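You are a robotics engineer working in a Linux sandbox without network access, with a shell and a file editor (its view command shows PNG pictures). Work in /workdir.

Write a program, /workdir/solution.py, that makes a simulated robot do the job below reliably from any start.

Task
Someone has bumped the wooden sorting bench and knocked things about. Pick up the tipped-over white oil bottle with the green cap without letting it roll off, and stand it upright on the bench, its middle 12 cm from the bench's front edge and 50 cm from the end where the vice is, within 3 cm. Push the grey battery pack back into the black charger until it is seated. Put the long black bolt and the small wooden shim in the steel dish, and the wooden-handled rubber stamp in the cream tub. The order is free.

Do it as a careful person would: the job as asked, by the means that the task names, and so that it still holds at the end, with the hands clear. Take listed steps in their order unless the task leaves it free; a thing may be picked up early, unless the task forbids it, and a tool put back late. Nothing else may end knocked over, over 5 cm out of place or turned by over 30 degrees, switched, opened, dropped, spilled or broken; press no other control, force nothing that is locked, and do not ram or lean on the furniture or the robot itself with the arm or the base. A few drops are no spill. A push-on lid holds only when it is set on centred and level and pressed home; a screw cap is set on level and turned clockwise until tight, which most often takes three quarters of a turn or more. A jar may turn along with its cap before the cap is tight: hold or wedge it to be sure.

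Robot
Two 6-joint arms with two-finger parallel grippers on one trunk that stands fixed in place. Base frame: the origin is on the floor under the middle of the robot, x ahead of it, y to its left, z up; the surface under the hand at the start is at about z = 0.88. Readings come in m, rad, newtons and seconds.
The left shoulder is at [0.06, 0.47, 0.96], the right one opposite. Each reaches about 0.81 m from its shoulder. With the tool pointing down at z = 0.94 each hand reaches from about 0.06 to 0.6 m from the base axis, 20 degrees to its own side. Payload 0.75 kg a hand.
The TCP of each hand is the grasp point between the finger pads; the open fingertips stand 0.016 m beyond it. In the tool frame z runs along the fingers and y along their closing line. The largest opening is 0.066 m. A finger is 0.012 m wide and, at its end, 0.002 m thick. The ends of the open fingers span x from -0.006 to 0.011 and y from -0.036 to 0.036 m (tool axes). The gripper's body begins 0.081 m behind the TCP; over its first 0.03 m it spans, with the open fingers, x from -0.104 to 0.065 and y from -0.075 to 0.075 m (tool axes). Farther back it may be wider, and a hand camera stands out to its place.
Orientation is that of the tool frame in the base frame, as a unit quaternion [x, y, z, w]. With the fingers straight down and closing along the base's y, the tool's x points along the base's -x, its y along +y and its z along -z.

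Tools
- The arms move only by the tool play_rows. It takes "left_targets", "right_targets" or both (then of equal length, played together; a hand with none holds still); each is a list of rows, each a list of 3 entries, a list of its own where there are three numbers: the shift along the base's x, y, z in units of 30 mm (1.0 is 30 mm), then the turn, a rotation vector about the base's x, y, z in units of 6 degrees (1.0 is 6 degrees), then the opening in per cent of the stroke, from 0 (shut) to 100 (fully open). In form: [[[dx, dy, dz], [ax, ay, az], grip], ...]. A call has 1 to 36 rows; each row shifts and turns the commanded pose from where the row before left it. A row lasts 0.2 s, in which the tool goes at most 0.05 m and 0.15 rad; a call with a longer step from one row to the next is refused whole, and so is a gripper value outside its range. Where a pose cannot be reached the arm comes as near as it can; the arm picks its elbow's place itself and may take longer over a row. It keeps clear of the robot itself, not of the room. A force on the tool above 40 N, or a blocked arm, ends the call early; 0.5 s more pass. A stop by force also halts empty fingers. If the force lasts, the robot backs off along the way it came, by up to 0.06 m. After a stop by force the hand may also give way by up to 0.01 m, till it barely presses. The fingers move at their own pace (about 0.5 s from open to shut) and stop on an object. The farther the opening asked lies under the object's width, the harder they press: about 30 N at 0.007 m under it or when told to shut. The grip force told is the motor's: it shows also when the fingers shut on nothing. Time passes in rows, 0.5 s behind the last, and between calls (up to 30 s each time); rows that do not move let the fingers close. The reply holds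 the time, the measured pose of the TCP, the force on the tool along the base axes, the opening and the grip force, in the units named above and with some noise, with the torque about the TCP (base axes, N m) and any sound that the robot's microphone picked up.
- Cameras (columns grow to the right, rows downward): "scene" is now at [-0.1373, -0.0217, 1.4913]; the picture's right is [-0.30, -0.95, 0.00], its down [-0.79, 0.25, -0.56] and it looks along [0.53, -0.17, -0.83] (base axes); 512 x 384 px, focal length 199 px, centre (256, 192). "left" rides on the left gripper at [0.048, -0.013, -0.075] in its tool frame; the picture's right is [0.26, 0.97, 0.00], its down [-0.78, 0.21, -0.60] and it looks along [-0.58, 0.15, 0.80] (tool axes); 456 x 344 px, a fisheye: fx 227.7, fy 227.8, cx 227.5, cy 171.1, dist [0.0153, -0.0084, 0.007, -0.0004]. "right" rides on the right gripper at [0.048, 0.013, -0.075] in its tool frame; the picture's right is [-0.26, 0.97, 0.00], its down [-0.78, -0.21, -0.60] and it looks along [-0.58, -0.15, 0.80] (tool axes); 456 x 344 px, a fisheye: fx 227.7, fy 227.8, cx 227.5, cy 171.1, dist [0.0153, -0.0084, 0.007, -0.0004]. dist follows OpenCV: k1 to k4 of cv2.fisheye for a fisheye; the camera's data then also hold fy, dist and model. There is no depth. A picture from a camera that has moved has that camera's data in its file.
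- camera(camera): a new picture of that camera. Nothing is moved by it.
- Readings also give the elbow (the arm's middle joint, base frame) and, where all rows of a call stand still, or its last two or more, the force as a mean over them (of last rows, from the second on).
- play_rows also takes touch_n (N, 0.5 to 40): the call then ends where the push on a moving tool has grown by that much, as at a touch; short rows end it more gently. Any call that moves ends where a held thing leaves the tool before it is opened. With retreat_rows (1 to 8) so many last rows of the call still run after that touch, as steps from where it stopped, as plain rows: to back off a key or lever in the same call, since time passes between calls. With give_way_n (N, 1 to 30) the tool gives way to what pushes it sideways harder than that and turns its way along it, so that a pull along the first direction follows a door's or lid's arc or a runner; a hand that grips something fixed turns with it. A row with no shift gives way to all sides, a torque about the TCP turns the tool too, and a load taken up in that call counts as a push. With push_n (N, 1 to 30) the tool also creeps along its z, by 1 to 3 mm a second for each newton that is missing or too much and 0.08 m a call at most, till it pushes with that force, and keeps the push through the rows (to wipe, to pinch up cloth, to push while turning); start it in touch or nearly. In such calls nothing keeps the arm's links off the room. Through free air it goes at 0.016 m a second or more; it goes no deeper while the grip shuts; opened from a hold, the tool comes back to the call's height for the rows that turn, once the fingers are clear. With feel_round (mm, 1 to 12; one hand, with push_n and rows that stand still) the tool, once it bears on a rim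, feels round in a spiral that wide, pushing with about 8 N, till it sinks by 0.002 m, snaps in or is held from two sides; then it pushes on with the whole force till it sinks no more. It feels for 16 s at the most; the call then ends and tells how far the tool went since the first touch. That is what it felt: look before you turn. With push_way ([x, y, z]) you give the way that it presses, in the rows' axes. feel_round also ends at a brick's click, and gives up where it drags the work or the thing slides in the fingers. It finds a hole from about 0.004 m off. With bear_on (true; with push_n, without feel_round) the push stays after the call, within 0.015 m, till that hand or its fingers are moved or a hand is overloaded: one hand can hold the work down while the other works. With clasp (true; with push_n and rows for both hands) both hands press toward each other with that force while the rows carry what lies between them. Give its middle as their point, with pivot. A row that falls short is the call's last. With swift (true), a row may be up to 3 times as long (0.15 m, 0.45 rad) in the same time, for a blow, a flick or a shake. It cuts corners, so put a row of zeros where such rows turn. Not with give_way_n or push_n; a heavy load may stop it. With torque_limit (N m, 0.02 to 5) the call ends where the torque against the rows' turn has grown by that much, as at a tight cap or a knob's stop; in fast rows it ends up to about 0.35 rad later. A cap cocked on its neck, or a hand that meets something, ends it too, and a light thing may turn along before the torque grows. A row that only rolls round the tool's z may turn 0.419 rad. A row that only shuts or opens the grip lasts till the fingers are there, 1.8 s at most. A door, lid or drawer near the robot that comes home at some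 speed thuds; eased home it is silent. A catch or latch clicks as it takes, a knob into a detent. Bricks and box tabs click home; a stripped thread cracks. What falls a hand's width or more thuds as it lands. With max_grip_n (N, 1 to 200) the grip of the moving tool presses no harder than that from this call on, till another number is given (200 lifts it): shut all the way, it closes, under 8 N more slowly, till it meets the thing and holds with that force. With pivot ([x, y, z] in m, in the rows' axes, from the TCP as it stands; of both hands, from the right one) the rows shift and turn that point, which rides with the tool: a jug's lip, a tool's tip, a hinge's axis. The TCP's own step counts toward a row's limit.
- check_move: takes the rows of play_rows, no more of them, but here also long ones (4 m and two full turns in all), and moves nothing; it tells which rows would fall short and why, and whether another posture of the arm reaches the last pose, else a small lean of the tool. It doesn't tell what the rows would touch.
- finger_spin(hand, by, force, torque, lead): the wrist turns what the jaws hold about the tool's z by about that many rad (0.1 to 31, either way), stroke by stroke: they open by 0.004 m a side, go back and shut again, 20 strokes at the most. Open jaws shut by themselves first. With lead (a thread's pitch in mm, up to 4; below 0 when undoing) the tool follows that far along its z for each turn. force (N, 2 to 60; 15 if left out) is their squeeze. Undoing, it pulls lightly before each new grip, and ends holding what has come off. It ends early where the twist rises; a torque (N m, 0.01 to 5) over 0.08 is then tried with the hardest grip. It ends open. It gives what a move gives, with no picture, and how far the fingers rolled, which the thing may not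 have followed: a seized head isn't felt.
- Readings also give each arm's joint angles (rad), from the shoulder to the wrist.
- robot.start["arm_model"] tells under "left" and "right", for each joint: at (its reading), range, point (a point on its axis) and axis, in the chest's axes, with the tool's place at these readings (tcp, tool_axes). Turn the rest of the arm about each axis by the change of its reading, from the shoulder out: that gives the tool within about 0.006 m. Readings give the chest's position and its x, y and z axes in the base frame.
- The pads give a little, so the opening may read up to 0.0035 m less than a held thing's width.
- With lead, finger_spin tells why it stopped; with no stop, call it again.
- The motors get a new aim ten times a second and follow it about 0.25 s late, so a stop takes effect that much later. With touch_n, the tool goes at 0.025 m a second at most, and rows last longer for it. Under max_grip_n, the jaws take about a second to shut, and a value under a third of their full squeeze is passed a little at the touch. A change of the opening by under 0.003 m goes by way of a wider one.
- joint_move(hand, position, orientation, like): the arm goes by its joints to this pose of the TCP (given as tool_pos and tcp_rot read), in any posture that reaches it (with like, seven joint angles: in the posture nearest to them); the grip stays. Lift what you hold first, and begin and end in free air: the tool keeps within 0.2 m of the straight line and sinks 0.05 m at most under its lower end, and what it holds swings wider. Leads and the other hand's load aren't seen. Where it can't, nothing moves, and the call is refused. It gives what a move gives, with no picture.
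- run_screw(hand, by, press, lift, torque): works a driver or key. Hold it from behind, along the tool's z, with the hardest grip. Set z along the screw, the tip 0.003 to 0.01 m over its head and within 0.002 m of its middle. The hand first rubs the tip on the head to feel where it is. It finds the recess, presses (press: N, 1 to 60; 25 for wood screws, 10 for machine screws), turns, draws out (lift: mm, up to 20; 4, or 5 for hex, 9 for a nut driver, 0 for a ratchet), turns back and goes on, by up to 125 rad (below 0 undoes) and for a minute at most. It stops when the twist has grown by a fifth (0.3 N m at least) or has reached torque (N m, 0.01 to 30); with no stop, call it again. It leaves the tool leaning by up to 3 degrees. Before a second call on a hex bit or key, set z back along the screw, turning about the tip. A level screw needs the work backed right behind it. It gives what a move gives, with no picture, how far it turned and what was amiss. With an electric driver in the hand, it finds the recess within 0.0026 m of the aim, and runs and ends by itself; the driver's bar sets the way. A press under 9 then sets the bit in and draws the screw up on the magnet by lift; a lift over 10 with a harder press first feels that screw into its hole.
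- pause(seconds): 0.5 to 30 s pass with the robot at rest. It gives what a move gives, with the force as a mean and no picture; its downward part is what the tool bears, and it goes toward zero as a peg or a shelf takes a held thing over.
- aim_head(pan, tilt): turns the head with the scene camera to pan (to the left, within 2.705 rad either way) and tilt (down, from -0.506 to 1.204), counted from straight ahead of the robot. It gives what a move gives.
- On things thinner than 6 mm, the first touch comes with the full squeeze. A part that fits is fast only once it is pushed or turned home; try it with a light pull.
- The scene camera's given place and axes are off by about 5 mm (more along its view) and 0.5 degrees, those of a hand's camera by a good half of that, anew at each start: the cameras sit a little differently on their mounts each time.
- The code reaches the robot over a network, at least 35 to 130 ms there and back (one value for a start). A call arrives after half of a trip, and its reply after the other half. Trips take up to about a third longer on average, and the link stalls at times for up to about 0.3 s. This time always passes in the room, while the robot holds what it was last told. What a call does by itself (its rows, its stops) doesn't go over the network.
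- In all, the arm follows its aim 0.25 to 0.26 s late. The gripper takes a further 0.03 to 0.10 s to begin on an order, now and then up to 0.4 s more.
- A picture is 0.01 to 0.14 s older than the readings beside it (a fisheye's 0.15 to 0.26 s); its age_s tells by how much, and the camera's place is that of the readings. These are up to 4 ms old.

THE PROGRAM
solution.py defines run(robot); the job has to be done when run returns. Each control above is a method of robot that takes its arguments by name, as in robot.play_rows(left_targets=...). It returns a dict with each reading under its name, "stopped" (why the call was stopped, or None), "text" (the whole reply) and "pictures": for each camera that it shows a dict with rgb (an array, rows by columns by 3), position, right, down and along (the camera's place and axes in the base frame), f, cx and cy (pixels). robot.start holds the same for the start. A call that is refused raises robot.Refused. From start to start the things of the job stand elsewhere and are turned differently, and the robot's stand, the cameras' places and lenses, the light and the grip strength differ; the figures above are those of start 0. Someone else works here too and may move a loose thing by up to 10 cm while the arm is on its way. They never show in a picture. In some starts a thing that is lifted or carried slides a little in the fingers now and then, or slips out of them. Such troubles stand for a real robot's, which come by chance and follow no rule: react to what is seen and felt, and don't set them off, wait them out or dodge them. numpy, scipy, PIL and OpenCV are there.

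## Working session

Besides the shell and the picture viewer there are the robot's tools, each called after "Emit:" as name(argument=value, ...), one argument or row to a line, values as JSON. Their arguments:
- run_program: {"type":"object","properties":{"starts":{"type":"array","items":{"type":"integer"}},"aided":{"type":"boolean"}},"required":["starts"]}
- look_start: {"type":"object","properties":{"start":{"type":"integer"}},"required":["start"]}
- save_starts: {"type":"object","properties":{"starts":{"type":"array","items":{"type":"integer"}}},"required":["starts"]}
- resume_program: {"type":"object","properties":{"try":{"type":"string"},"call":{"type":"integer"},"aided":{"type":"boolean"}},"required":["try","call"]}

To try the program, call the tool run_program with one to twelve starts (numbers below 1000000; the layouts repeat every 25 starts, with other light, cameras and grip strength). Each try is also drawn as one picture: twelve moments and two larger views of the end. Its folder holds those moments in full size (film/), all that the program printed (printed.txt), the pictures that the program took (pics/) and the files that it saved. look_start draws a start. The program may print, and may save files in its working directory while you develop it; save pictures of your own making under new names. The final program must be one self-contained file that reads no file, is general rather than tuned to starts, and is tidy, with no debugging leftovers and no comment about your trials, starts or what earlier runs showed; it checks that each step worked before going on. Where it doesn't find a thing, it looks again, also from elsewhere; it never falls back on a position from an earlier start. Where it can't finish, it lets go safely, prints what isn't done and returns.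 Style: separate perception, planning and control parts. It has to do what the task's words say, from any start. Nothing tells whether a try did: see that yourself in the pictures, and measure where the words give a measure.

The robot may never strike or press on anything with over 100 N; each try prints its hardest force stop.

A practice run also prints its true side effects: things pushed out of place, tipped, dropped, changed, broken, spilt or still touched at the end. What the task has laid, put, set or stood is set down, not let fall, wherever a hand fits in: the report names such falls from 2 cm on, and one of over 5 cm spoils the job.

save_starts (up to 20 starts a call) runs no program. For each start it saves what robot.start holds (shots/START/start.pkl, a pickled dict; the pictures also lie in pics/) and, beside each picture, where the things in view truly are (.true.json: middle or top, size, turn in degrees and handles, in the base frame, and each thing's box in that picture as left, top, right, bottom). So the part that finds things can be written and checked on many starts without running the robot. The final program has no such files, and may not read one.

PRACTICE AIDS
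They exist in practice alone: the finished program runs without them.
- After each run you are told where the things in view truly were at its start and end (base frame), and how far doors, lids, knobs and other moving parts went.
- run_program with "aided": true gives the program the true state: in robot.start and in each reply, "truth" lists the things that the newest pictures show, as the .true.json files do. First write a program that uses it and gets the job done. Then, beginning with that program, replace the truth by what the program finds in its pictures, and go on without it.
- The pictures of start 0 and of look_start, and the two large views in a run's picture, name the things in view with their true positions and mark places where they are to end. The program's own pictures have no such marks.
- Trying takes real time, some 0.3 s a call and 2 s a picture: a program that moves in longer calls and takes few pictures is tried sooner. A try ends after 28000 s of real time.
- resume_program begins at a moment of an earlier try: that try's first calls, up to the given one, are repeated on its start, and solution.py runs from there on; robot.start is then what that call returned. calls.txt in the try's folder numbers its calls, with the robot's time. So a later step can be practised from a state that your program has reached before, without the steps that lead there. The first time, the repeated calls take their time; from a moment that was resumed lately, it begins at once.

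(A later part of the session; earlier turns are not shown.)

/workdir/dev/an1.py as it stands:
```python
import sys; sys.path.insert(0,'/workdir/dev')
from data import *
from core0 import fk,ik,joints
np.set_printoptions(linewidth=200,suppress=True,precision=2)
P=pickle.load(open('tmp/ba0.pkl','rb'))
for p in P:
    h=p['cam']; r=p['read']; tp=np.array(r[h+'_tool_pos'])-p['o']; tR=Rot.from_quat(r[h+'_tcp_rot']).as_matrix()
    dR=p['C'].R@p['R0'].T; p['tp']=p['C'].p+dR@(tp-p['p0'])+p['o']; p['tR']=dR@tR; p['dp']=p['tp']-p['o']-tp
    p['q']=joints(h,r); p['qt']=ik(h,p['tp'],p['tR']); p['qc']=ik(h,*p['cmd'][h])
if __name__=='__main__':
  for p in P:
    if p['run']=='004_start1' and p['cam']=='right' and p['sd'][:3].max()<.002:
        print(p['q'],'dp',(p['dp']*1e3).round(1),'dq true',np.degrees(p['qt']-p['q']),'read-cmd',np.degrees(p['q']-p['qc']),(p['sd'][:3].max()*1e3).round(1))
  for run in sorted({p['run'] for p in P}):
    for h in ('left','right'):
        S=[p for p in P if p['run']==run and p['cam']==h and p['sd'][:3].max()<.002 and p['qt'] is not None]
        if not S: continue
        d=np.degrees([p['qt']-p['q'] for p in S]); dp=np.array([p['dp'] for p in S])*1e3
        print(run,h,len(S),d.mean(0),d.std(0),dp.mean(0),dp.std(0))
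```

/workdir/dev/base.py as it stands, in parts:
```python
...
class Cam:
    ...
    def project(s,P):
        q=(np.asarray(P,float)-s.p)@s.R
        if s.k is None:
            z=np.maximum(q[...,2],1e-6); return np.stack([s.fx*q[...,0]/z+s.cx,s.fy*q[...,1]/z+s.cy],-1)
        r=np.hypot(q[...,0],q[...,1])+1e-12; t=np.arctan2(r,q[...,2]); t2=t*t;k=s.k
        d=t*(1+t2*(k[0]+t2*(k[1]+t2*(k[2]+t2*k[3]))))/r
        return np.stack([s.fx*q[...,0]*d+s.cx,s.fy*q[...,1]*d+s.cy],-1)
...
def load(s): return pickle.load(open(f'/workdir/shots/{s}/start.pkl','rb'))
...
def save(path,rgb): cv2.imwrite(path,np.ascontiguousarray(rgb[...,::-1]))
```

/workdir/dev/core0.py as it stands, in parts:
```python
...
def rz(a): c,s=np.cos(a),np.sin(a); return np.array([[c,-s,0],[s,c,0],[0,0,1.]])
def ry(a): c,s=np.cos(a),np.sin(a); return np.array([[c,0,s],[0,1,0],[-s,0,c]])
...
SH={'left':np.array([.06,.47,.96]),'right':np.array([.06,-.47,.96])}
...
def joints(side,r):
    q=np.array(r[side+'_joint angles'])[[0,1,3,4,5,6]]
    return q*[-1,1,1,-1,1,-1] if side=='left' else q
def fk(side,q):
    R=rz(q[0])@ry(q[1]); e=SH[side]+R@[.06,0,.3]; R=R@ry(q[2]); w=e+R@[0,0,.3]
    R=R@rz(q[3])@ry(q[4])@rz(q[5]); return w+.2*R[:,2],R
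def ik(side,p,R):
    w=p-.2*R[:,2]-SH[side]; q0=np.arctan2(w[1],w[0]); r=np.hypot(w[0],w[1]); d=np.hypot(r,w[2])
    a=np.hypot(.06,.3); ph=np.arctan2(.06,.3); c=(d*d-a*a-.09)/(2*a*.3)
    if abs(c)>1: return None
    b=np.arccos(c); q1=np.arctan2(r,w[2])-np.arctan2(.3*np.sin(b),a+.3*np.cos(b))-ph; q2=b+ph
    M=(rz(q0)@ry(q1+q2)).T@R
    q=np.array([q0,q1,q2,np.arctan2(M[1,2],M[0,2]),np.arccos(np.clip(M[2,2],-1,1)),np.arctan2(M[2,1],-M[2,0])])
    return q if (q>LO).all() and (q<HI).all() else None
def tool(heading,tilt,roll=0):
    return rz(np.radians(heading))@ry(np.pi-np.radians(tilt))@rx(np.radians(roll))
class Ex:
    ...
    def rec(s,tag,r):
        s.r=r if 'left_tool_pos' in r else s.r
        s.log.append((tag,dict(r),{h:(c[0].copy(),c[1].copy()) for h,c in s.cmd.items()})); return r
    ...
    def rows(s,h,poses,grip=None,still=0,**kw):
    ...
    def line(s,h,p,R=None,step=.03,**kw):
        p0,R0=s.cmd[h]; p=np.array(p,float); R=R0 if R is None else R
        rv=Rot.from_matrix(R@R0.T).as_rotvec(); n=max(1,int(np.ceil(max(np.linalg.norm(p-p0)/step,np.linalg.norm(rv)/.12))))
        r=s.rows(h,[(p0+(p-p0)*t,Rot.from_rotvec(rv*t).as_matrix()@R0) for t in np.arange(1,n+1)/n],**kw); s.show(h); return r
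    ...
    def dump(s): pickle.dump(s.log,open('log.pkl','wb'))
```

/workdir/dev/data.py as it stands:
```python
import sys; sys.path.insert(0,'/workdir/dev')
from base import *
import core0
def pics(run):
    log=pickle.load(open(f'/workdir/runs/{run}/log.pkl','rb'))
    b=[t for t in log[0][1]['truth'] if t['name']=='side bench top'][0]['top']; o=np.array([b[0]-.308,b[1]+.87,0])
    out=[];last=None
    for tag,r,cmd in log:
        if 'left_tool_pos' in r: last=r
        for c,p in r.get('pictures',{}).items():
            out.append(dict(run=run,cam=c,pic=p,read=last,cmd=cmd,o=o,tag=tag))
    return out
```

```bash
cd /workdir; cat > dev/an2.py <<'E'
import sys; sys.path.insert(0,'/workdir/dev')
from an1 import *
from core0 import rz,ry,SH
from scipy.optimize import least_squares
def fk2(h,q,L):
    R=rz(q[0])@ry(q[1]); e=SH[h]+R@[.06+L[3],0,.3+L[0]]; R=R@ry(q[2]); w=e+R@[0,0,.3+L[1]]
    R=R@rz(q[3])@ry(q[4])@rz(q[5]); return w+(.2+L[2])*R[:,2],R
def torques(q):
    R0=rz(q[0]);R1=R0@ry(q[1]); e=R1@[.06,0,.3]; R2=R1@ry(q[2]); w=e+R2@[0,0,.3]; R3=R2@rz(q[3]); R4=R3@ry(q[4])
    ms=[(0.93,R1@[.01,0,.21]),(0.72,e+R2@[0,0,.14]),(.41,e+R2@[0,0,.26]),(.8,w+R4@[0,0,.09])]
    def tq(o,a,ms): return sum(np.cross(c-o,[0,0,-9.81*m])@a for m,c in ms)
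    return np.array([0,tq(0*e,R0[:,1],ms),tq(e,R0[:,1],ms[1:]),tq(w,R2[:,2],ms[3:]),tq(w,R3[:,1],ms[3:]),0])
def fit(S,h,names):
    sizes=dict(off=6,mount=6,comp=4,L=3,base=6,gain=6,back=6,lag=6,sin=12)
    pri=dict(off=[.05]*6,mount=[.003]*3+[.006]*3,comp=[.01,.01,.03,.03],L=[.005]*3,base=[.005]*3+[.01]*3,gain=[.02]*6,back=[.01]*6,lag=[.5]*6,sin=[.02]*12)
    def un(x):
        d={k:np.zeros(n) for k,n in sizes.items()};i=0
        for k in names: d[k]=x[i:i+sizes[k]]; i+=sizes[k]
        return d
    for p in S: p['tq']=torques(p['q']); p['q']=ik(h,np.array(p['read'][h+'_tool_pos']),Rot.from_quat(p['read'][h+'_tcp_rot']).as_matrix())
    def res(x,raw=False):
        d=un(x);out=[]
        for p in S:
            q=p['q']; lag=q-p['qc']
            qt=q+d['off']+np.r_[0,d['comp'],0]*p['tq']+d['gain']*q+d['back']*np.tanh(lag/.003)+d['lag']*lag+d['sin'][:6]*np.sin(q)+d['sin'][6:]*np.cos(q)
            t,R=fk2(h,qt,np.r_[d['L'],0]); Rb=Rot.from_rotvec(d['base'][3:]).as_matrix(); t=SH[h]+Rb@(t-SH[h])+d['base'][:3]; R=Rb@R
            t0,R0=fk(h,q); cp=R0.T@(p['p0']+p['o']-t0); cR=R0.T@p['R0']
            c=t+R@(cp+d['mount'][:3]); Rc=R@Rot.from_rotvec(d['mount'][3:]).as_matrix()@cR
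            out.append(np.r_[(c-p['C'].p-p['o'])*1e3,np.degrees(Rot.from_matrix(Rc@p['C'].R.T).as_rotvec())])
        out=np.array(out)
        if raw: return out
        return np.r_[(out/[.4,.4,.4,.1,.1,.1]).ravel(),x/np.concatenate([pri[k] for k in names])]
    r=least_squares(res,np.zeros(sum(sizes[k] for k in names)),loss='soft_l1',f_scale=2)
    return un(r.x),res(r.x,True)
if __name__=='__main__':
  for run in sorted({p['run'] for p in P})[1:]:
    for h in ('right','left'):
        S=[p for p in P if p['run']==run and p['cam']==h and p['sd'][:3].max()<.0006]
        print(run,h,len(S))
        for names in (['off','mount'],['off','mount','comp'],['off','mount','comp','L'],['off','mount','comp','base'],['off','mount','comp','gain'],['off','mount','comp','back'],['off','mount','comp','lag']):
            if h=='left' and len(names)>3: continue
            d,r=fit(S,h,names); print('  ',names[2:],np.sqrt((r**2).mean(0)),{k:(d[k]*1e3).round(1).tolist() for k in (names[-1:] if len(names)>3 else names) if len(names)>2})
E
python3 dev/an2.py
```

```text
004_start1 right 25
   [] [1.08 1.99 1.53 0.09 0.13 0.07] {}
   ['comp'] [1.01 2.07 0.62 0.11 0.16 0.08] {'off': [2.3, 19.1, -56.8, -22.9, -4.1, -63.8], 'mount': [-4.3, 3.2, -2.8, 3.6, -0.1, -1.6], 'comp': [-0.9, 10.5, -1.1, -17.7]}
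   ['comp', 'L'] [0.53 2.1  0.52 0.08 0.11 0.07] {'L': [-0.3, 3.6, -1.7]}
   ['comp', 'base'] [0.29 0.49 0.38 0.05 0.1  0.06] {'base': [5.6, 0.6, -2.1, -1.6, 0.8, 0.2]}
   ['comp', 'gain'] [0.84 0.92 0.53 0.09 0.17 0.21] {'gain': [-10.5, 13.4, 5.4, 4.5, 21.8, -0.0]}
   ['comp', 'back'] [0.95 2.07 0.6  0.11 0.16 0.08] {'back': [-0.5, -0.5, -0.8, -0.2, -0.7, -1.1]}
   ['comp', 'lag'] [0.93 2.03 0.62 0.1  0.16 0.09] {'lag': [-119.8, -35.1, -49.8, -16.6, -66.0, -113.0]}
004_start1 left 13
   [] [0.63 0.77 0.95 0.09 0.05 0.05] {}
   ['comp'] [0.59 0.73 0.62 0.12 0.06 0.05] {'off': [-4.8, 22.8, -71.6, 35.9, 2.3, -93.6], 'mount': [-2.0, 2.0, 2.6, -10.5, -2.4, -1.5], 'comp': [-0.4, 11.7, -9.0, -9.4]}
004_start3 right 29
   [] [0.78 1.75 1.68 0.11 0.13 0.1 ] {}
   ['comp'] [0.82 1.77 0.69 0.15 0.18 0.11] {'off': [-1.4, 28.1, -36.5, -15.2, -7.1, 55.5], 'mount': [-1.8, -0.5, 4.0, 1.0, -4.4, 0.0], 'comp': [-1.5, 4.9, -4.6, -6.5]}
   ['comp', 'L'] [0.61 1.78 0.59 0.13 0.12 0.1 ] {'L': [0.1, 4.2, 3.8]}
   ['comp', 'base'] [0.34 0.34 0.35 0.08 0.11 0.1 ] {'base': [7.1, 0.4, -1.5, 0.4, 0.3, 0.2]}
   ['comp', 'gain'] [0.68 0.98 0.53 0.15 0.19 0.18] {'gain': [-10.8, 19.9, 4.3, 2.2, 16.5, -0.3]}
   ['comp', 'back'] [0.77 1.66 0.68 0.15 0.18 0.11] {'back': [2.9, 0.4, 0.1, 1.3, 0.1, 1.8]}
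   ['comp', 'lag'] [0.77 1.64 0.67 0.15 0.19 0.11] {'lag': [380.3, 11.1, -1.3, 74.7, 15.6, 213.2]}
004_start3 left 14
   [] [0.34 0.55 0.6  0.14 0.11 0.14] {}
   ['comp'] [0.31 0.56 0.53 0.13 0.09 0.14] {'off': [4.4, 6.7, -2.5, -6.2, -24.9, 12.2], 'mount': [-1.3, 1.2, -1.0, -2.3, -1.3, 0.0], 'comp': [-0.6, 0.3, 7.1, -0.7]}
004_start5 right 30
   [] [1.13 1.57 1.12 0.07 0.11 0.08] {}
   ['comp'] [1.1  1.59 0.65 0.07 0.14 0.1 ] {'off': [22.5, 20.3, -52.9, -61.8, -2.7, -53.7], 'mount': [-0.3, 1.3, 0.8, 3.5, -2.5, -0.5], 'comp': [-0.6, 7.3, 0.5, -9.4]}
   ['comp', 'L'] [1.02 1.61 0.63 0.07 0.11 0.08] {'L': [-0.7, 2.5, 0.7]}
   ['comp', 'base'] [0.35 0.33 0.36 0.06 0.07 0.07] {'base': [4.0, 2.7, -3.2, -4.0, 0.3, 0.7]}
   ['comp', 'gain'] [0.79 0.85 0.57 0.08 0.13 0.18] {'gain': [-8.9, 27.2, 5.0, 0.4, 11.1, -0.2]}
   ['comp', 'back'] [1.04 1.58 0.65 0.07 0.14 0.1 ] {'back': [2.3, -0.0, 0.0, -0.7, 0.5, 0.0]}
   ['comp', 'lag'] [1.05 1.57 0.64 0.08 0.15 0.11] {'lag': [194.7, -12.5, -13.3, -69.5, -58.5, 29.1]}
004_start5 left 14
   [] [0.42 0.69 0.95 0.09 0.07 0.05] {}
   ['comp'] [0.38 0.74 0.64 0.13 0.05 0.05] {'off': [2.1, 22.5, -35.1, 19.7, -0.1, 51.8], 'mount': [-1.1, 0.8, -1.8, -1.5, 2.4, 0.6], 'comp': [-0.9, 3.4, -3.2, 2.2]}
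004_start7 right 30
   [] [1.7  4.12 2.24 0.17 0.13 0.11] {}
   ['comp'] [1.64 4.18 1.2  0.19 0.2  0.11] {'off': [1.6, 28.1, -89.3, -16.8, 2.8, -5.0], 'mount': [1.3, -1.5, -4.7, -1.3, -4.9, 0.2], 'comp': [-1.2, 15.9, 6.7, -24.0]}
   ['comp', 'L'] [1.5  4.28 0.91 0.17 0.13 0.1 ] {'L': [-1.4, 5.2, -3.2]}
   ['comp', 'base'] [0.51 0.4  0.61 0.12 0.08 0.11] {'base': [8.4, 0.9, -1.6, -1.7, 6.7, 0.2]}
   ['comp', 'gain'] [1.04 2.08 1.11 0.2  0.2  0.46] {'gain': [-16.8, 5.1, 3.1, 4.4, 12.6, -3.5]}
   ['comp', 'back'] [1.54 4.19 1.22 0.18 0.2  0.11] {'back': [1.6, 0.2, 0.4, 1.0, -0.9, 1.6]}
   ['comp', 'lag'] [1.61 4.15 1.21 0.19 0.2  0.11] {'lag': [131.1, 25.4, 28.5, -102.4, -154.4, 145.0]}
004_start7 left 11
   [] [0.86 1.43 1.09 0.11 0.3  0.17] {}
   ['comp'] [0.86 1.41 1.   0.12 0.22 0.18] {'off': [44.0, 3.0, 5.1, -71.4, 17.8, 71.4], 'mount': [0.6, -1.2, -1.6, 7.0, 4.2, 0.8], 'comp': [0.5, -3.8, -23.9, 26.8]}
```

```bash
cd /workdir; cat > dev/an3.py <<'E'
from an2 import *
for run in sorted({p['run'] for p in P})[1:]:
    for h in ('right',):
        S=[p for p in P if p['run']==run and p['cam']==h and p['sd'][:3].max()<.0004]
        print(run,h,len(S))
        for names in (['off','mount','base'],['off','mount','base','comp'],['off','mount','base','comp','L'],['off','mount','base','comp','gain'],['off','mount','base','comp','back'],['off','mount','base','comp','lag'],['off','mount','base','comp','sin']):
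            d,r=fit(S,h,names); print('  ',names[3:],np.sqrt((r**2).mean(0)),{k:(d[k]*1e3).round(1).tolist() for k in (names[-1:] if len(names)>4 else names) if len(names)>3})
E
cd dev; sed -i "s#'tmp/ba0.pkl'#'/workdir/tmp/ba0.pkl'#" an1.py; python3 an3.py
```

```text
004_start1 right 22
   [] [0.31 0.51 0.26 0.06 0.1  0.05] {}
   ['comp'] [0.27 0.5  0.3  0.05 0.1  0.05] {'off': [6.4, 2.3, 2.8, -21.4, -1.7, -60.0], 'mount': [-2.7, 2.9, -2.9, 4.2, -0.8, -1.5], 'base': [5.4, 0.6, -1.7, -1.7, 0.9, 0.3], 'comp': [-0.2, -1.0, -5.6, -3.2]}
   ['comp', 'L'] [0.26 0.44 0.28 0.05 0.1  0.05] {'L': [-0.7, -0.6, -2.4]}
   ['comp', 'gain'] [0.26 0.44 0.29 0.05 0.09 0.05] {'gain': [-0.9, 8.0, -2.9, -0.7, -3.5, -0.7]}
   ['comp', 'back'] [0.27 0.49 0.29 0.05 0.1  0.05] {'back': [-0.1, 0.1, 0.4, 0.1, 0.3, -0.4]}
   ['comp', 'lag'] [0.26 0.47 0.32 0.05 0.09 0.05] {'lag': [-2.7, 32.0, 61.6, 47.4, 66.0, -1.4]}
   ['comp', 'sin'] [0.25 0.43 0.28 0.04 0.09 0.05] {'sin': [-1.8, 7.8, -1.7, 0.3, 3.6, -0.6, -1.9, 0.6, 2.9, -14.3, 4.6, 0.9]}
004_start3 right 27
   [] [0.33 0.33 0.36 0.07 0.1  0.1 ] {}
   ['comp'] [0.32 0.33 0.35 0.07 0.1  0.1 ] {'off': [4.5, -1.4, 10.6, -14.7, -6.0, 60.4], 'mount': [-1.0, -0.4, 4.8, 2.3, -5.5, 0.8], 'base': [7.0, 0.3, -1.6, 0.4, 0.1, 0.2], 'comp': [-0.1, -1.3, -0.2, 0.9]}
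   ['comp', 'L'] [0.3  0.35 0.35 0.07 0.1  0.1 ] {'L': [-0.5, -0.1, 3.5]}
   ['comp', 'gain'] [0.3  0.34 0.34 0.07 0.09 0.08] {'gain': [-0.2, -6.1, -1.5, -5.8, 0.8, -1.7]}
   ['comp', 'back'] [0.29 0.32 0.33 0.07 0.1  0.09] {'back': [0.6, 0.4, 0.6, 0.5, 0.7, 0.7]}
   ['comp', 'lag'] [0.27 0.29 0.32 0.07 0.1  0.08] {'lag': [124.2, 44.1, 67.7, 129.5, 84.8, 110.6]}
   ['comp', 'sin'] [0.29 0.34 0.34 0.07 0.1  0.08] {'sin': [-3.8, -5.5, 0.8, -4.1, 3.0, -1.8, -5.5, -0.9, 1.6, 4.3, -1.7, 1.3]}
004_start5 right 28
   [] [0.31 0.35 0.39 0.07 0.07 0.07] {}
   ['comp'] [0.32 0.32 0.37 0.07 0.07 0.07] {'off': [17.4, -0.5, 3.4, -59.3, -1.2, -57.1], 'mount': [-0.0, 1.3, -0.5, 1.1, -2.3, -0.9], 'base': [4.1, 2.8, -3.2, -4.1, 0.3, 0.7], 'comp': [0.2, -2.8, -0.9, -0.3]}
   ['comp', 'L'] [0.28 0.32 0.34 0.06 0.06 0.07] {'L': [-0.2, -1.0, -0.6]}
   ['comp', 'gain'] [0.29 0.32 0.33 0.06 0.06 0.07] {'gain': [-0.8, 7.5, -3.2, -4.5, -5.4, -0.7]}
   ['comp', 'back'] [0.29 0.33 0.34 0.07 0.07 0.07] {'back': [0.5, 0.2, 0.7, 0.8, 0.7, 0.1]}
   ['comp', 'lag'] [0.3  0.32 0.34 0.06 0.07 0.07] {'lag': [18.3, 14.8, 69.3, 79.7, 89.1, 38.9]}
   ['comp', 'sin'] [0.3  0.32 0.32 0.06 0.06 0.07] {'sin': [-0.9, 3.0, 0.9, -3.0, -1.2, -0.7, -0.1, -4.8, 3.4, -2.7, 5.3, -0.1]}
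004_start7 right 27
   [] [0.52 0.43 0.61 0.09 0.07 0.09] {}
   ['comp'] [0.51 0.42 0.62 0.09 0.07 0.09] {'off': [5.0, -6.4, 9.1, -16.9, 8.1, -1.5], 'mount': [3.9, -0.9, -4.0, -0.5, -6.9, 0.1], 'base': [8.3, 0.9, -2.3, -1.5, 7.2, 0.2], 'comp': [-0.1, -2.7, 3.2, 0.5]}
   ['comp', 'L'] [0.44 0.42 0.61 0.09 0.07 0.09] {'L': [-1.1, -0.5, -3.4]}
   ['comp', 'gain'] [0.44 0.43 0.62 0.09 0.07 0.07] {'gain': [-1.1, -1.6, -2.8, -2.0, -1.5, -2.0]}
   ['comp', 'back'] [0.44 0.45 0.6  0.09 0.08 0.08] {'back': [0.7, 0.2, 0.9, 0.4, 0.7, 0.6]}
   ['comp', 'lag'] [0.42 0.43 0.6  0.08 0.07 0.09] {'lag': [63.3, 36.9, 136.6, 89.2, 138.3, 65.9]}
   ['comp', 'sin'] [0.43 0.33 0.57 0.09 0.07 0.08] {'sin': [-2.6, 20.0, -4.5, 0.1, 1.6, -2.3, -4.5, 15.4, 3.5, 3.1, 1.7, -1.2]}
```

```bash
cd /workdir; cat > dev/ex3.py <<'E'
def run(robot):
    e=Ex(robot); h='right'; e.show=lambda h:None
    def jmove(h,q,still=0,nmin=1):
        q0=ik(h,*e.cmd[h]); n=nmin
        while True:
            ps=[fk(h,q0+(q-q0)*t) for t in np.arange(n+1)/n]
            if all(np.linalg.norm(a[0]-b[0])<.045 and Rot.from_matrix(a[1]@b[1].T).magnitude()<.14 for a,b in zip(ps,ps[1:])): break
            n+=1
        e.rows(h,ps[1:],still=still)
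    for p,R in ((np.array([.58,-.25,1.04]),tool(30,40)),(np.array([.34,-.3,1.04]),tool(10,10))):
        q=ik(h,p,R); jmove(h,q)
        for j in range(6):
            for a in [1,2,3,3.3,3.6,3.0,2.4,1.8,1.2,.6,0,-.3,-.6,0]:
                qq=q.copy(); qq[j]+=np.radians(a); jmove(h,qq)
        jmove(h,q+.05)
        for k in range(4): e.rec('pause',robot.pause(seconds=[.5,1,2,8][k]))
        jmove(h,q,nmin=10)
        for k in range(4): e.rec('pause',robot.pause(seconds=[.5,1,2,8][k]))
    e.dump()
E
cat dev/core0.py dev/ex3.py > solution.py
```

```text
(no output)
```

Emit:
run_program(
  starts=[1],
)

```text
start 1: the program ran to its end; ended at 212 s after 190 calls; force stops 0; side effects: none; picture: runs/005_start1/film.png
truly, at the start (base frame, m): battery charger middle [0.567, -0.262, 0.904], turned -72.0 degrees; roller bolt middle [0.432, -0.005, 0.884], turned -90.0 degrees; steel parts dish middle [0.63, -0.065, 0.901], turned -27.0 degrees; wooden shim middle [0.467, -0.12, 0.89], turned -49.0 degrees; silicone oil bottle middle [0.394, -0.387, 0.902], turned 2.0 degrees; side bench top top [0.588, -0.47, 0.88], turned -90.0 degrees; rubber stamp middle [0.4, -0.269, 0.919], turned -90.0 degrees; empty plastic tub middle [0.498, 0.122, 0.91], turned -116.0 degrees; vice jaw middle [0.283, 0.27, 0.95], slid to -0.0 (shut 0.0, open 0.08); spare battery pack middle [0.34, -0.02, 0.907], turned -90.0 degrees; vice screw bar middle [0.208, 0.27, 0.926], turned to -0.0 degrees (shut 0.0, open 200.0); lid middle [0.394, -0.444, 0.902], turned 2.0 degrees
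truly, at the end (base frame, m): battery charger middle [0.567, -0.262, 0.904], turned -72.0 degrees; roller bolt middle [0.432, -0.005, 0.884], turned -90.0 degrees; steel parts dish middle [0.63, -0.065, 0.901], turned -27.0 degrees; wooden shim middle [0.467, -0.12, 0.89], turned -49.0 degrees; silicone oil bottle middle [0.394, -0.387, 0.902], turned 2.0 degrees; rubber stamp middle [0.4, -0.269, 0.919], turned -90.0 degrees; empty plastic tub middle [0.498, 0.122, 0.91], turned -116.0 degrees; lid middle [0.394, -0.444, 0.902], turned 2.0 degrees; vice jaw middle [0.283, 0.27, 0.95], slid to -0.0 (shut 0.0, open 0.08); spare battery pack middle [0.34, -0.02, 0.907], turned -90.0 degrees; vice screw bar middle [0.208, 0.27, 0.926], turned to -0.0 degrees (shut 0.0, open 200.0); parts scale middle [0.6, -0.45, 0.889], turned -90.0 degrees; ink pad middle [0.36, -0.63, 0.888], turned -90.0 degrees; battery charger cord middle [0.696, -0.2, 0.886]; left side bench drawer middle [0.508, -0.027, 0.741], slid to 0.0 (shut 0.0, open 0.385)
truly, parts that move: vice jaw slides from 0 (shut) to 80 (open) mm: -0 at the start, -0 to -0 on the way, -0 at the end; vice screw bar turns from 0 (shut) to 200 (open) degrees: -0 at the start, -0 to -0 on the way, -0 at the end; second right small parts cabinet drawer slides from 0 (shut) to 125 (open) mm: 0 at the start, 0 to 0 on the way, 0 at the end; left side bench drawer slides from 0 (shut) to 385 (open) mm: 0 at the start, 0 to 0 on the way, 0 at the end
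```

```bash
cd /workdir; cat > dev/an4.py <<'E'
import sys; sys.path.insert(0,'/workdir/dev')
from base import *
from core0 import *
import matplotlib
E
cat > dev/an4.py <<'E'
import sys; sys.path.insert(0,'/workdir/dev')
from base import *
from core0 import *
np.set_printoptions(linewidth=220,suppress=True,precision=2)
log=pickle.load(open('/workdir/runs/005_start1/log.pkl','rb')); h='right'
def jac(q):
    p,R=fk(h,q); J=np.zeros((6,6))
    for j in range(6):
        d=q.copy(); d[j]+=1e-6; p2,R2=fk(h,d); J[:3,j]=(p2-p)/1e-6; J[3:,j]=Rot.from_matrix(R2@R.T).as_rotvec()/1e-6
    return J
D=[]
for tag,r,cmd in log:
    q=ik(h,np.array(r[h+'_tool_pos']),Rot.from_quat(r[h+'_tcp_rot']).as_matrix()); qc=ik(h,*cmd[h]); tau=jac(q).T@np.r_[r[h+'_wrist_force'],r[h+'_torque']]
    D.append((tag,np.degrees(qc),np.degrees(q),tau,np.degrees(joints(h,r))))
print('start tau',D[0][3])
for b in (1,1+1+84+10):
    q0=D[b][1]; print('pose',q0,D[b][2]-q0)
    for j in range(6):
        S=D[b+1+14*j:b+15+14*j]
        if j==0: print('  cmd',np.array([s[1][j]-q0[j] for s in S]))
        print(j,'read',np.array([s[2][j]-q0[j] for s in S])); print('   tau',np.array([s[3][j] for s in S]))
    for s in D[b+85:b+95]: print(s[0],s[2]-s[1],s[3])
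L=np.array([d[2]-d[1] for d in D]);T=np.array([d[3] for d in D])
for j in range(6): print(j,np.polyfit(L[:,j],T[:,j],1),np.corrcoef(L[:,j],T[:,j])[0,1])
E
python3 dev/an4.py
```

```text
start tau [-0.02 -0.05 -0.03 -0.    0.03  0.02]
pose [ 20.86  15.89  81.56   8.57  43.23 -13.3 ] [ 0.03 -0.71  0.25  0.95  0.71 -0.42]
  cmd [ 1.   2.   3.   3.3  3.6  3.   2.4  1.8  1.2  0.6  0.  -0.3 -0.6  0. ]
0 read [ 0.53  1.49  2.46  2.58  2.82  2.7   2.17  1.36  0.84  0.16 -0.21 -0.67 -1.07 -0.64]
   tau [-0.05 -0.1  -0.09 -0.02 -0.16  0.33  0.9   0.76 -0.2   0.42  0.63  0.53  0.58  0.37]
1 read [0.4  1.41 2.6  2.66 2.95 3.02 2.99 2.99 2.94 2.43 1.8  1.33 1.28 1.2 ]
   tau [-2.29 -1.28 -0.21 -2.66 -1.63 -0.72 -0.42  2.34  2.45  2.6   2.74  0.54  3.07  1.37]
2 read [1.45 2.77 3.52 4.04 4.35 4.39 3.83 3.25 2.16 1.73 1.42 0.54 0.27 0.34]
   tau [-3.79 -3.97 -4.34 -3.58 -3.95  1.52  2.59  3.25  2.88  2.67  2.8   3.57  0.16 -4.4 ]
3 read [2.28 3.5  4.83 4.91 5.07 5.12 4.07 3.4  2.89 2.82 2.32 1.78 1.3  1.34]
   tau [-0.01  0.06  0.14  0.25 -0.38  0.22  0.04 -0.05 -0.03  0.11  0.31  0.16  0.09  0.05]
4 read [ 0.57  1.44  2.85  2.86  3.18  3.19  2.78  2.17  1.62  1.17  0.47 -0.29 -0.25  0.19]
   tau [-0.07 -0.93  0.14 -1.76 -1.21  0.99 -0.08  0.52  1.18  1.07 -0.35 -0.69  0.2   1.93]
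5 read [-0.59  0.32  1.18  1.01  1.48  1.73  0.97  0.79  0.08 -1.04 -1.55 -1.79 -2.48 -1.94]
   tau [-0.08  0.02 -0.15 -0.13 -0.09  0.07  0.03  0.05  0.02 -0.02 -0.04 -0.03 -0.04 -0.07]
rows [-0.62 -0.55  0.3   1.4  -0.25 -1.86] [-0.41 -2.07 -1.76 -0.12 -0.82 -0.11]
pause [-0.56 -0.48  0.29  1.32 -0.09 -1.59] [ 0.33 -2.21 -1.75  0.11 -0.71 -0.08]
pause [-0.54 -0.49  0.38  1.33 -0.07 -1.59] [-0.35 -1.71 -1.22 -0.12 -0.5  -0.08]
pause [-0.54 -0.43  0.44  1.36 -0.08 -1.62] [ 0.27 -1.52 -0.42 -0.01  0.05 -0.08]
pause [-0.49 -0.32  0.61  1.38 -0.11 -1.57] [-0.11 -1.08 -0.09 -0.1   0.15 -0.07]
rows [-0.42  1.87  0.95  2.03  0.42 -1.66] [0.34 4.78 2.93 0.02 0.53 0.09]
pause [-0.39  1.85  0.81  1.87  0.48 -1.65] [0.01 3.78 2.07 0.03 0.21 0.12]
pause [-0.47  1.68  1.01  2.12  0.23 -1.92] [-0.34  3.66  1.7  -0.08  0.01  0.08]
pause [-0.41  1.65  0.8   1.82  0.32 -1.56] [-0.53  3.05  0.67 -0.05 -0.54  0.13]
pause [-0.49  1.36  0.9   1.89  0.05 -1.72] [ 0.52  2.06 -0.99  0.28 -1.09  0.12]
pose [ 33.71 -11.9  107.44  -4.14  75.33  24.44] [-0.82  0.9   0.37  0.85 -1.08 -0.91]
  cmd [ 1.   2.   3.   3.3  3.6  3.   2.4  1.8  1.2  0.6  0.  -0.3 -0.6  0. ]
0 read [ 0.45  1.58  2.34  2.77  3.21  2.78  2.25  1.69  0.88  0.45 -0.13 -0.42 -0.55 -0.36]
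   tau [-0.47 -0.11 -0.37  0.13 -0.35  0.4   0.74  0.12  0.38  0.08  0.55 -0.2   0.36 -0.  ]
1 read [ 0.14  0.53  1.77  1.88  2.47  2.55  2.46  2.14  1.74  1.22  0.73  0.21 -0.23 -0.31]
   tau [ 0.59 -0.42  0.56 -0.45  0.1   0.4   1.29  1.09  1.68  1.92  2.25  1.23  0.41 -0.32]
2 read [1.3  2.13 3.12 3.38 3.77 3.82 3.37 2.76 1.98 1.22 0.7  0.43 0.14 0.18]
   tau [-2.82 -3.35 -3.23 -3.15 -3.47  1.36  3.01  2.87  2.03  2.75  3.05  3.27  3.2  -2.93]
3 read [ 1.25  2.5   3.35  3.34  3.73  3.68  3.17  2.64  1.97  1.27  0.87  0.18 -0.08  0.23]
   tau [-0.56  0.18 -0.06 -0.29 -0.24  0.14  0.1   0.01  0.03 -0.11  0.15 -0.15 -0.09 -0.05]
4 read [ 0.55  1.56  2.33  3.03  3.25  3.25  2.47  1.89  1.23  0.99  0.12 -0.5  -0.49 -0.23]
   tau [-1.1  -0.78 -1.36 -0.34 -0.56  0.35 -0.44 -0.65 -0.48 -0.56  0.11 -1.01  0.18 -0.39]
5 read [ 0.46  1.46  2.3   2.84  3.01  2.54  1.92  1.89  1.16  0.53 -0.05 -0.24 -0.74 -0.76]
   tau [-0.   -0.09 -0.04 -0.09 -0.06  0.07 -0.01  0.05  0.03  0.01  0.09  0.06  0.03  0.01]
rows [-0.38 -1.4   0.23  0.03 -0.5  -0.51] [-0.2  -1.49 -1.72 -0.36 -0.55 -0.09]
pause [-0.36 -1.28  0.32  0.05 -0.45 -0.49] [-0.28 -1.35 -1.34 -0.3  -0.39 -0.03]
pause [-0.34 -1.33  0.44  0.05 -0.53 -0.47] [-0.13 -1.36 -1.2  -0.23 -0.26 -0.07]
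pause [-0.29 -1.26  0.47  0.01 -0.46 -0.42] [-0.22 -1.19 -0.67 -0.26  0.   -0.06]
pause [-0.25 -1.13  0.56  0.1  -0.33 -0.5 ] [-0.28 -0.85 -0.23 -0.31  0.22 -0.04]
rows [-0.07  0.52  0.97  0.69  0.08 -0.16] [0.05 2.42 1.77 0.29 0.09 0.09]
pause [-0.06  0.52  0.89  0.63  0.07 -0.14] [0.19 2.56 1.75 0.32 0.06 0.07]
pause [-0.11  0.46  0.87  0.68 -0.01 -0.2 ] [ 0.27  2.48  1.37  0.33 -0.26  0.04]
pause [-0.06  0.31  0.82  0.55 -0.02 -0.02] [ 0.45  1.64 -0.13  0.37 -0.83  0.04]
pause [-0.21  0.18  0.67  0.67 -0.06 -0.2 ] [ 0.17  1.14 -0.94  0.18 -1.19  0.02]
0 [0.58 0.2 ] 0.27181669425927085
1 [1.14 0.25] 0.6289924787103116
2 [ 3.59 -2.9 ] 0.42761614057832126
3 [ 0.03 -0.04] 0.1295191772235445
4 [ 1.94 -0.44] 0.4774948284205331
5 [0.01 0.01] 0.13363640440426
```

```bash
cd /workdir; cat > dev/meas.py <<'E'
import sys; sys.path.insert(0,'/workdir/dev')
from data import *
def plane(cam,o,u,v,hu,hv,res,gain=1,grid=.01):
    a=np.arange(-hu,hu,res); b=np.arange(hv,-hv,-res); A,B=np.meshgrid(a,b)
    uv=cam.project(np.array(o)+A[...,None]*np.array(u)+B[...,None]*np.array(v)).astype(np.float32)
    im=cv2.remap(cam.rgb,uv[...,0],uv[...,1],cv2.INTER_CUBIC); im=(255*(im/255.)**(1/gain)).astype(np.uint8); ov=im.copy()
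    for k in range(-20,21):
        x=int(round((k*grid+hu)/res)); y=int(round((hv-k*grid)/res)); c=(255,0,0) if k==0 else (0,255,255)
        cv2.line(ov,(x,0),(x,9999),c,1); cv2.line(ov,(0,y),(9999,y),c,1)
    return cv2.addWeighted(im,.7,ov,.3,0)
def grid(ims,cols):
    ims=list(ims)
    while len(ims)%cols: ims.append(ims[0]*0)
    return np.vstack([np.hstack(ims[i:i+cols]) for i in range(0,len(ims),cols)])
if __name__=='__main__':
    P=[p for p in pickle.load(open('/workdir/tmp/ba0.pkl','rb')) if p['run']=='003_start0']
    print([(i,p['tag'],round(p['sd'][:3].max()*1e3,1)) for i,p in enumerate(P)])
    o=P[0]['o']; X,Y,Z=np.eye(3); f=lambda i,c,u,v,g=1:plane(P[i]['C'],np.array(c)-o,u,v,.05,.05,.0002,g)
    u=np.array([np.cos(np.radians(-64)),np.sin(np.radians(-64)),0]); v=np.cross(Z,u)
    g=lambda i,c,u,v,g=1:plane(P[i]['C'],np.array(c)-o,u,v,.075,.075,.0003,g)
    save('tmp/a.png',grid([f(7,[.29,-.07,.91],-Y,Z,1.6),f(8,[.29,-.07,.91],X,Z,1.6),f(6,[.29,-.07,.934],-Y,X,1.3),f(3,[.35,-.32,.92],-Y,Z),
      f(4,[.35,-.32,.92],X,Z),f(9,[.382,-.055,.884],-Y,X,1.5),g(12,[.589,-.253,.928],u,v,1.7),g(13,[.589,-.253,.928],u,v,1.7),g(0,[.344,-.437,.903],-Y,X),
      g(5,[.3,-.17,.9],[np.cos(.506),np.sin(.506),0],[-np.sin(.506),np.cos(.506),0]),g(10,[.397,.108,.94],[np.cos(2.53),np.sin(2.53),0],[-np.sin(2.53),np.cos(2.53),0]),plane(P[11]['C'],np.array([.605,-.074,.922])-o,-Y,X,.1,.1,.0004)],4))
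E
python3 dev/meas.py
```

```text
[(0, 'pic silicone oil bottle', np.float64(0.2)), (1, 'pic silicone oil bottle', np.float64(0.4)), (2, 'pic rubber stamp', np.float64(0.2)), (3, 'pic rubber stamp', np.float64(0.2)), (4, 'pic rubber stamp', np.float64(0.3)), (5, 'pic wooden shim', np.float64(0.2)), (6, 'pic spare battery pack', np.float64(0.2)), (7, 'pic spare battery pack', np.float64(0.5)), (8, 'pic spare battery pack', np.float64(0.4)), (9, 'pic roller bolt', np.float64(0.1)), (10, 'pic empty plastic tub', np.float64(0.6)), (11, 'pic steel parts dish', np.float64(20.0)), (12, 'pic battery charger', np.float64(0.3)), (13, 'pic battery charger', np.float64(0.6))]
```

View /workdir/tmp/a.png

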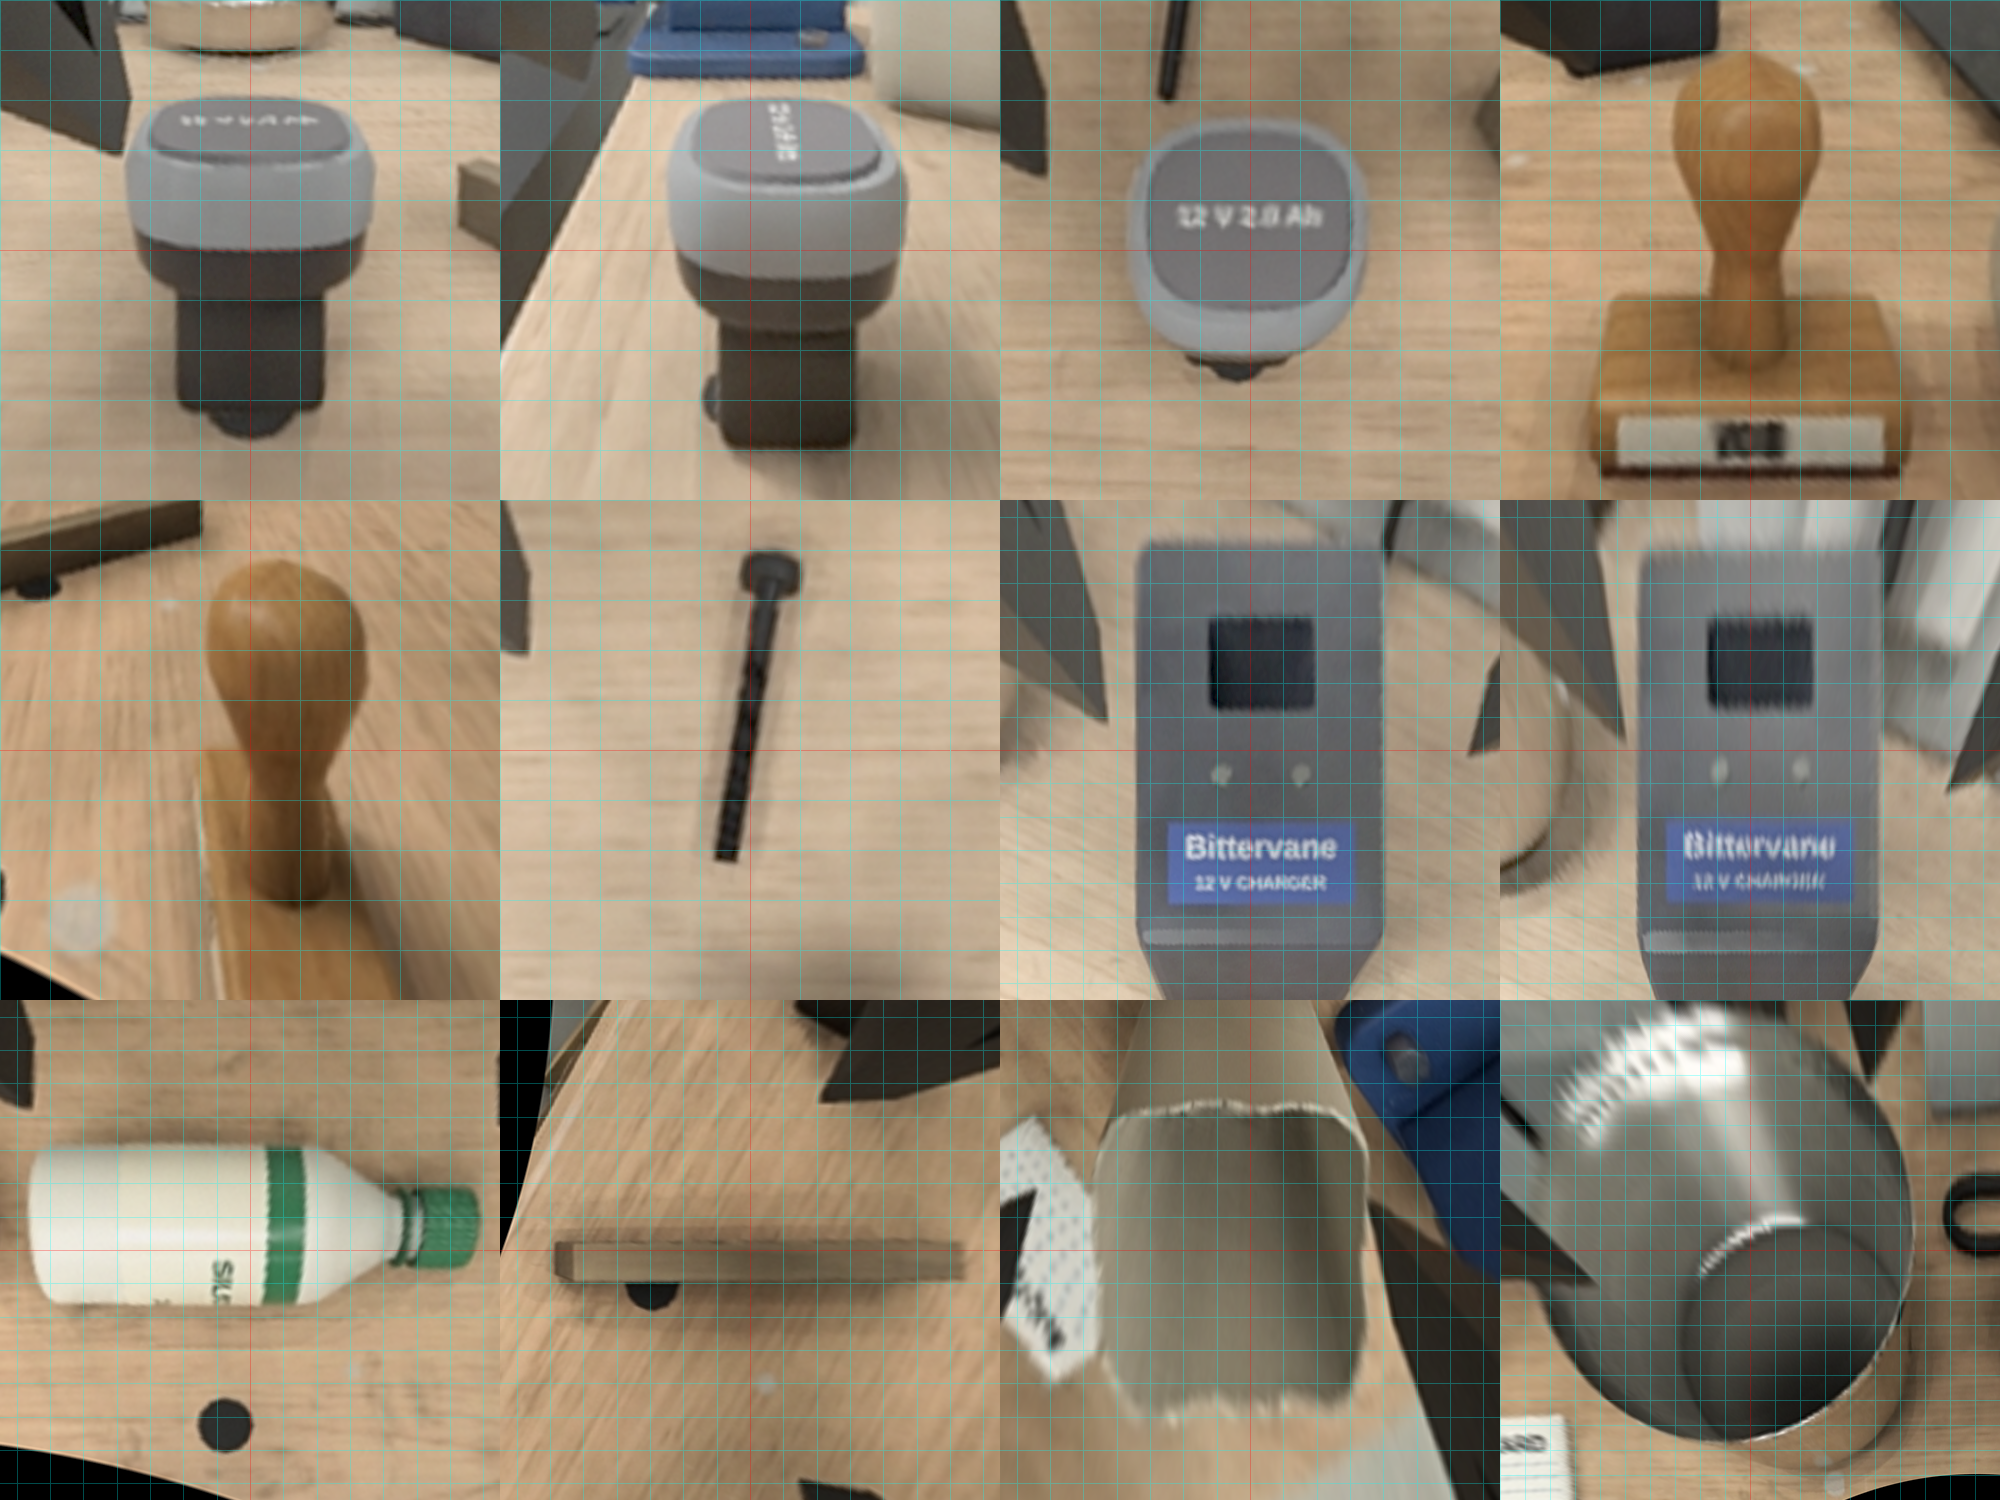

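```bash
cd /workdir; cat > dev/an5.py <<'E'
import sys; sys.path.insert(0,'/workdir/dev')
from base import *
from core0 import *
from an2 import torques
np.set_printoptions(linewidth=220,suppress=True,precision=2)
for run in ['004_start1','004_start3','004_start5','004_start7']:
  log=pickle.load(open(f'/workdir/runs/{run}/log.pkl','rb'))
  for h in ('right','left'):
    D=[];prev=None
    for tag,r,cmd in log:
        if tag not in('rows','start'): continue
        q=ik(h,np.array(r[h+'_tool_pos']),Rot.from_quat(r[h+'_tcp_rot']).as_matrix()); qc=ik(h,*cmd[h])
        if prev is not None and abs(qc-prev).max()>1e-4: D.append((np.degrees(qc-prev),np.degrees(q-qc),torques(q)))
        prev=qc
    d,l,t=map(np.array,zip(*D)); s=''
    for j in range(6):
        k=abs(d[:,j])>4; sg=np.sign(d[k,j])
        A=np.c_[np.ones(k.sum()),-sg] if j not in (1,2) else np.c_[np.ones(k.sum()),-sg,t[k,j],-sg*t[k,j]]
        x=np.linalg.lstsq(A,l[k,j],rcond=None)[0]; s+=f' {x} {np.std(A@x-l[k,j]):.2f}|'
    print(run[4:],h[0],s)
print(t.min(0),t.max(0))
E
python3 dev/an5.py
```

```text
start1 r  [-0.46 -0.11] 0.50| [-1.01  0.77  0.19  0.07] 0.59| [-12.6   -2.98   2.96   0.87] 0.75| [0.53 0.05] 0.58| [-0.03  0.23] 0.93| [-0.46  0.11] 0.75|
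start1 l  [0.03 0.05] 0.35| [ 5.38 -4.68 -0.46  0.64] 0.23| [-6.21 -4.16  1.53  1.05] 0.30| [-0.12 -0.01] 0.36| [-0.36  0.16] 0.28| [ 0.03 -0.01] 0.37|
start3 r  [0.24 0.13] 0.28| [-0.12  0.62  0.15  0.05] 0.47| [-7.3  -7.52  1.71  1.83] 0.71| [-0.51  0.01] 0.32| [0.16 0.14] 0.54| [0.21 0.11] 0.38|
start3 l  [ 0.57 -0.1 ] 0.41| [-0.31  1.81  0.12 -0.05] 0.51| [-14.77  -2.43   3.42   0.71] 0.87| [-0.86  0.17] 0.57| [0.32 0.51] 1.03| [0.51 0.11] 0.67|
start5 r  [-0.52  0.19] 0.38| [ 0.03  0.9   0.09 -0.03] 0.39| [-10.43   1.69   2.31  -0.26] 0.51| [0.81 0.12] 0.46| [0.5  0.22] 0.72| [-0.57  0.3 ] 0.59|
start5 l  [ 0.69 -0.13] 0.29| [ 1.85  0.16 -0.17  0.09] 0.75| [-22.88  -4.92   5.18   1.29] 1.27| [-1.05 -0.31] 0.54| [0.96 0.11] 1.34| [0.68 0.06] 0.72|
start7 r  [-0.31  0.05] 0.36| [-0.28  1.17  0.12 -0.03] 0.31| [-2.94  4.32  0.72 -0.87] 0.42| [0.45 0.02] 0.35| [0.14 0.35] 0.49| [-0.31  0.  ] 0.36|
start7 l  [-0.08  0.01] 0.30| [ 1.88 -1.02 -0.09  0.23] 0.37| [-8.44 -1.07  2.04  0.34] 0.83| [ 0.31 -0.09] 0.37| [-0.39  0.26] 0.59| [-0.23 -0.08] 0.36|
[ 0.    2.2   3.9  -0.35 -0.    0.  ] [ 0.   10.38  4.79  0.31  0.44  0.  ]
```

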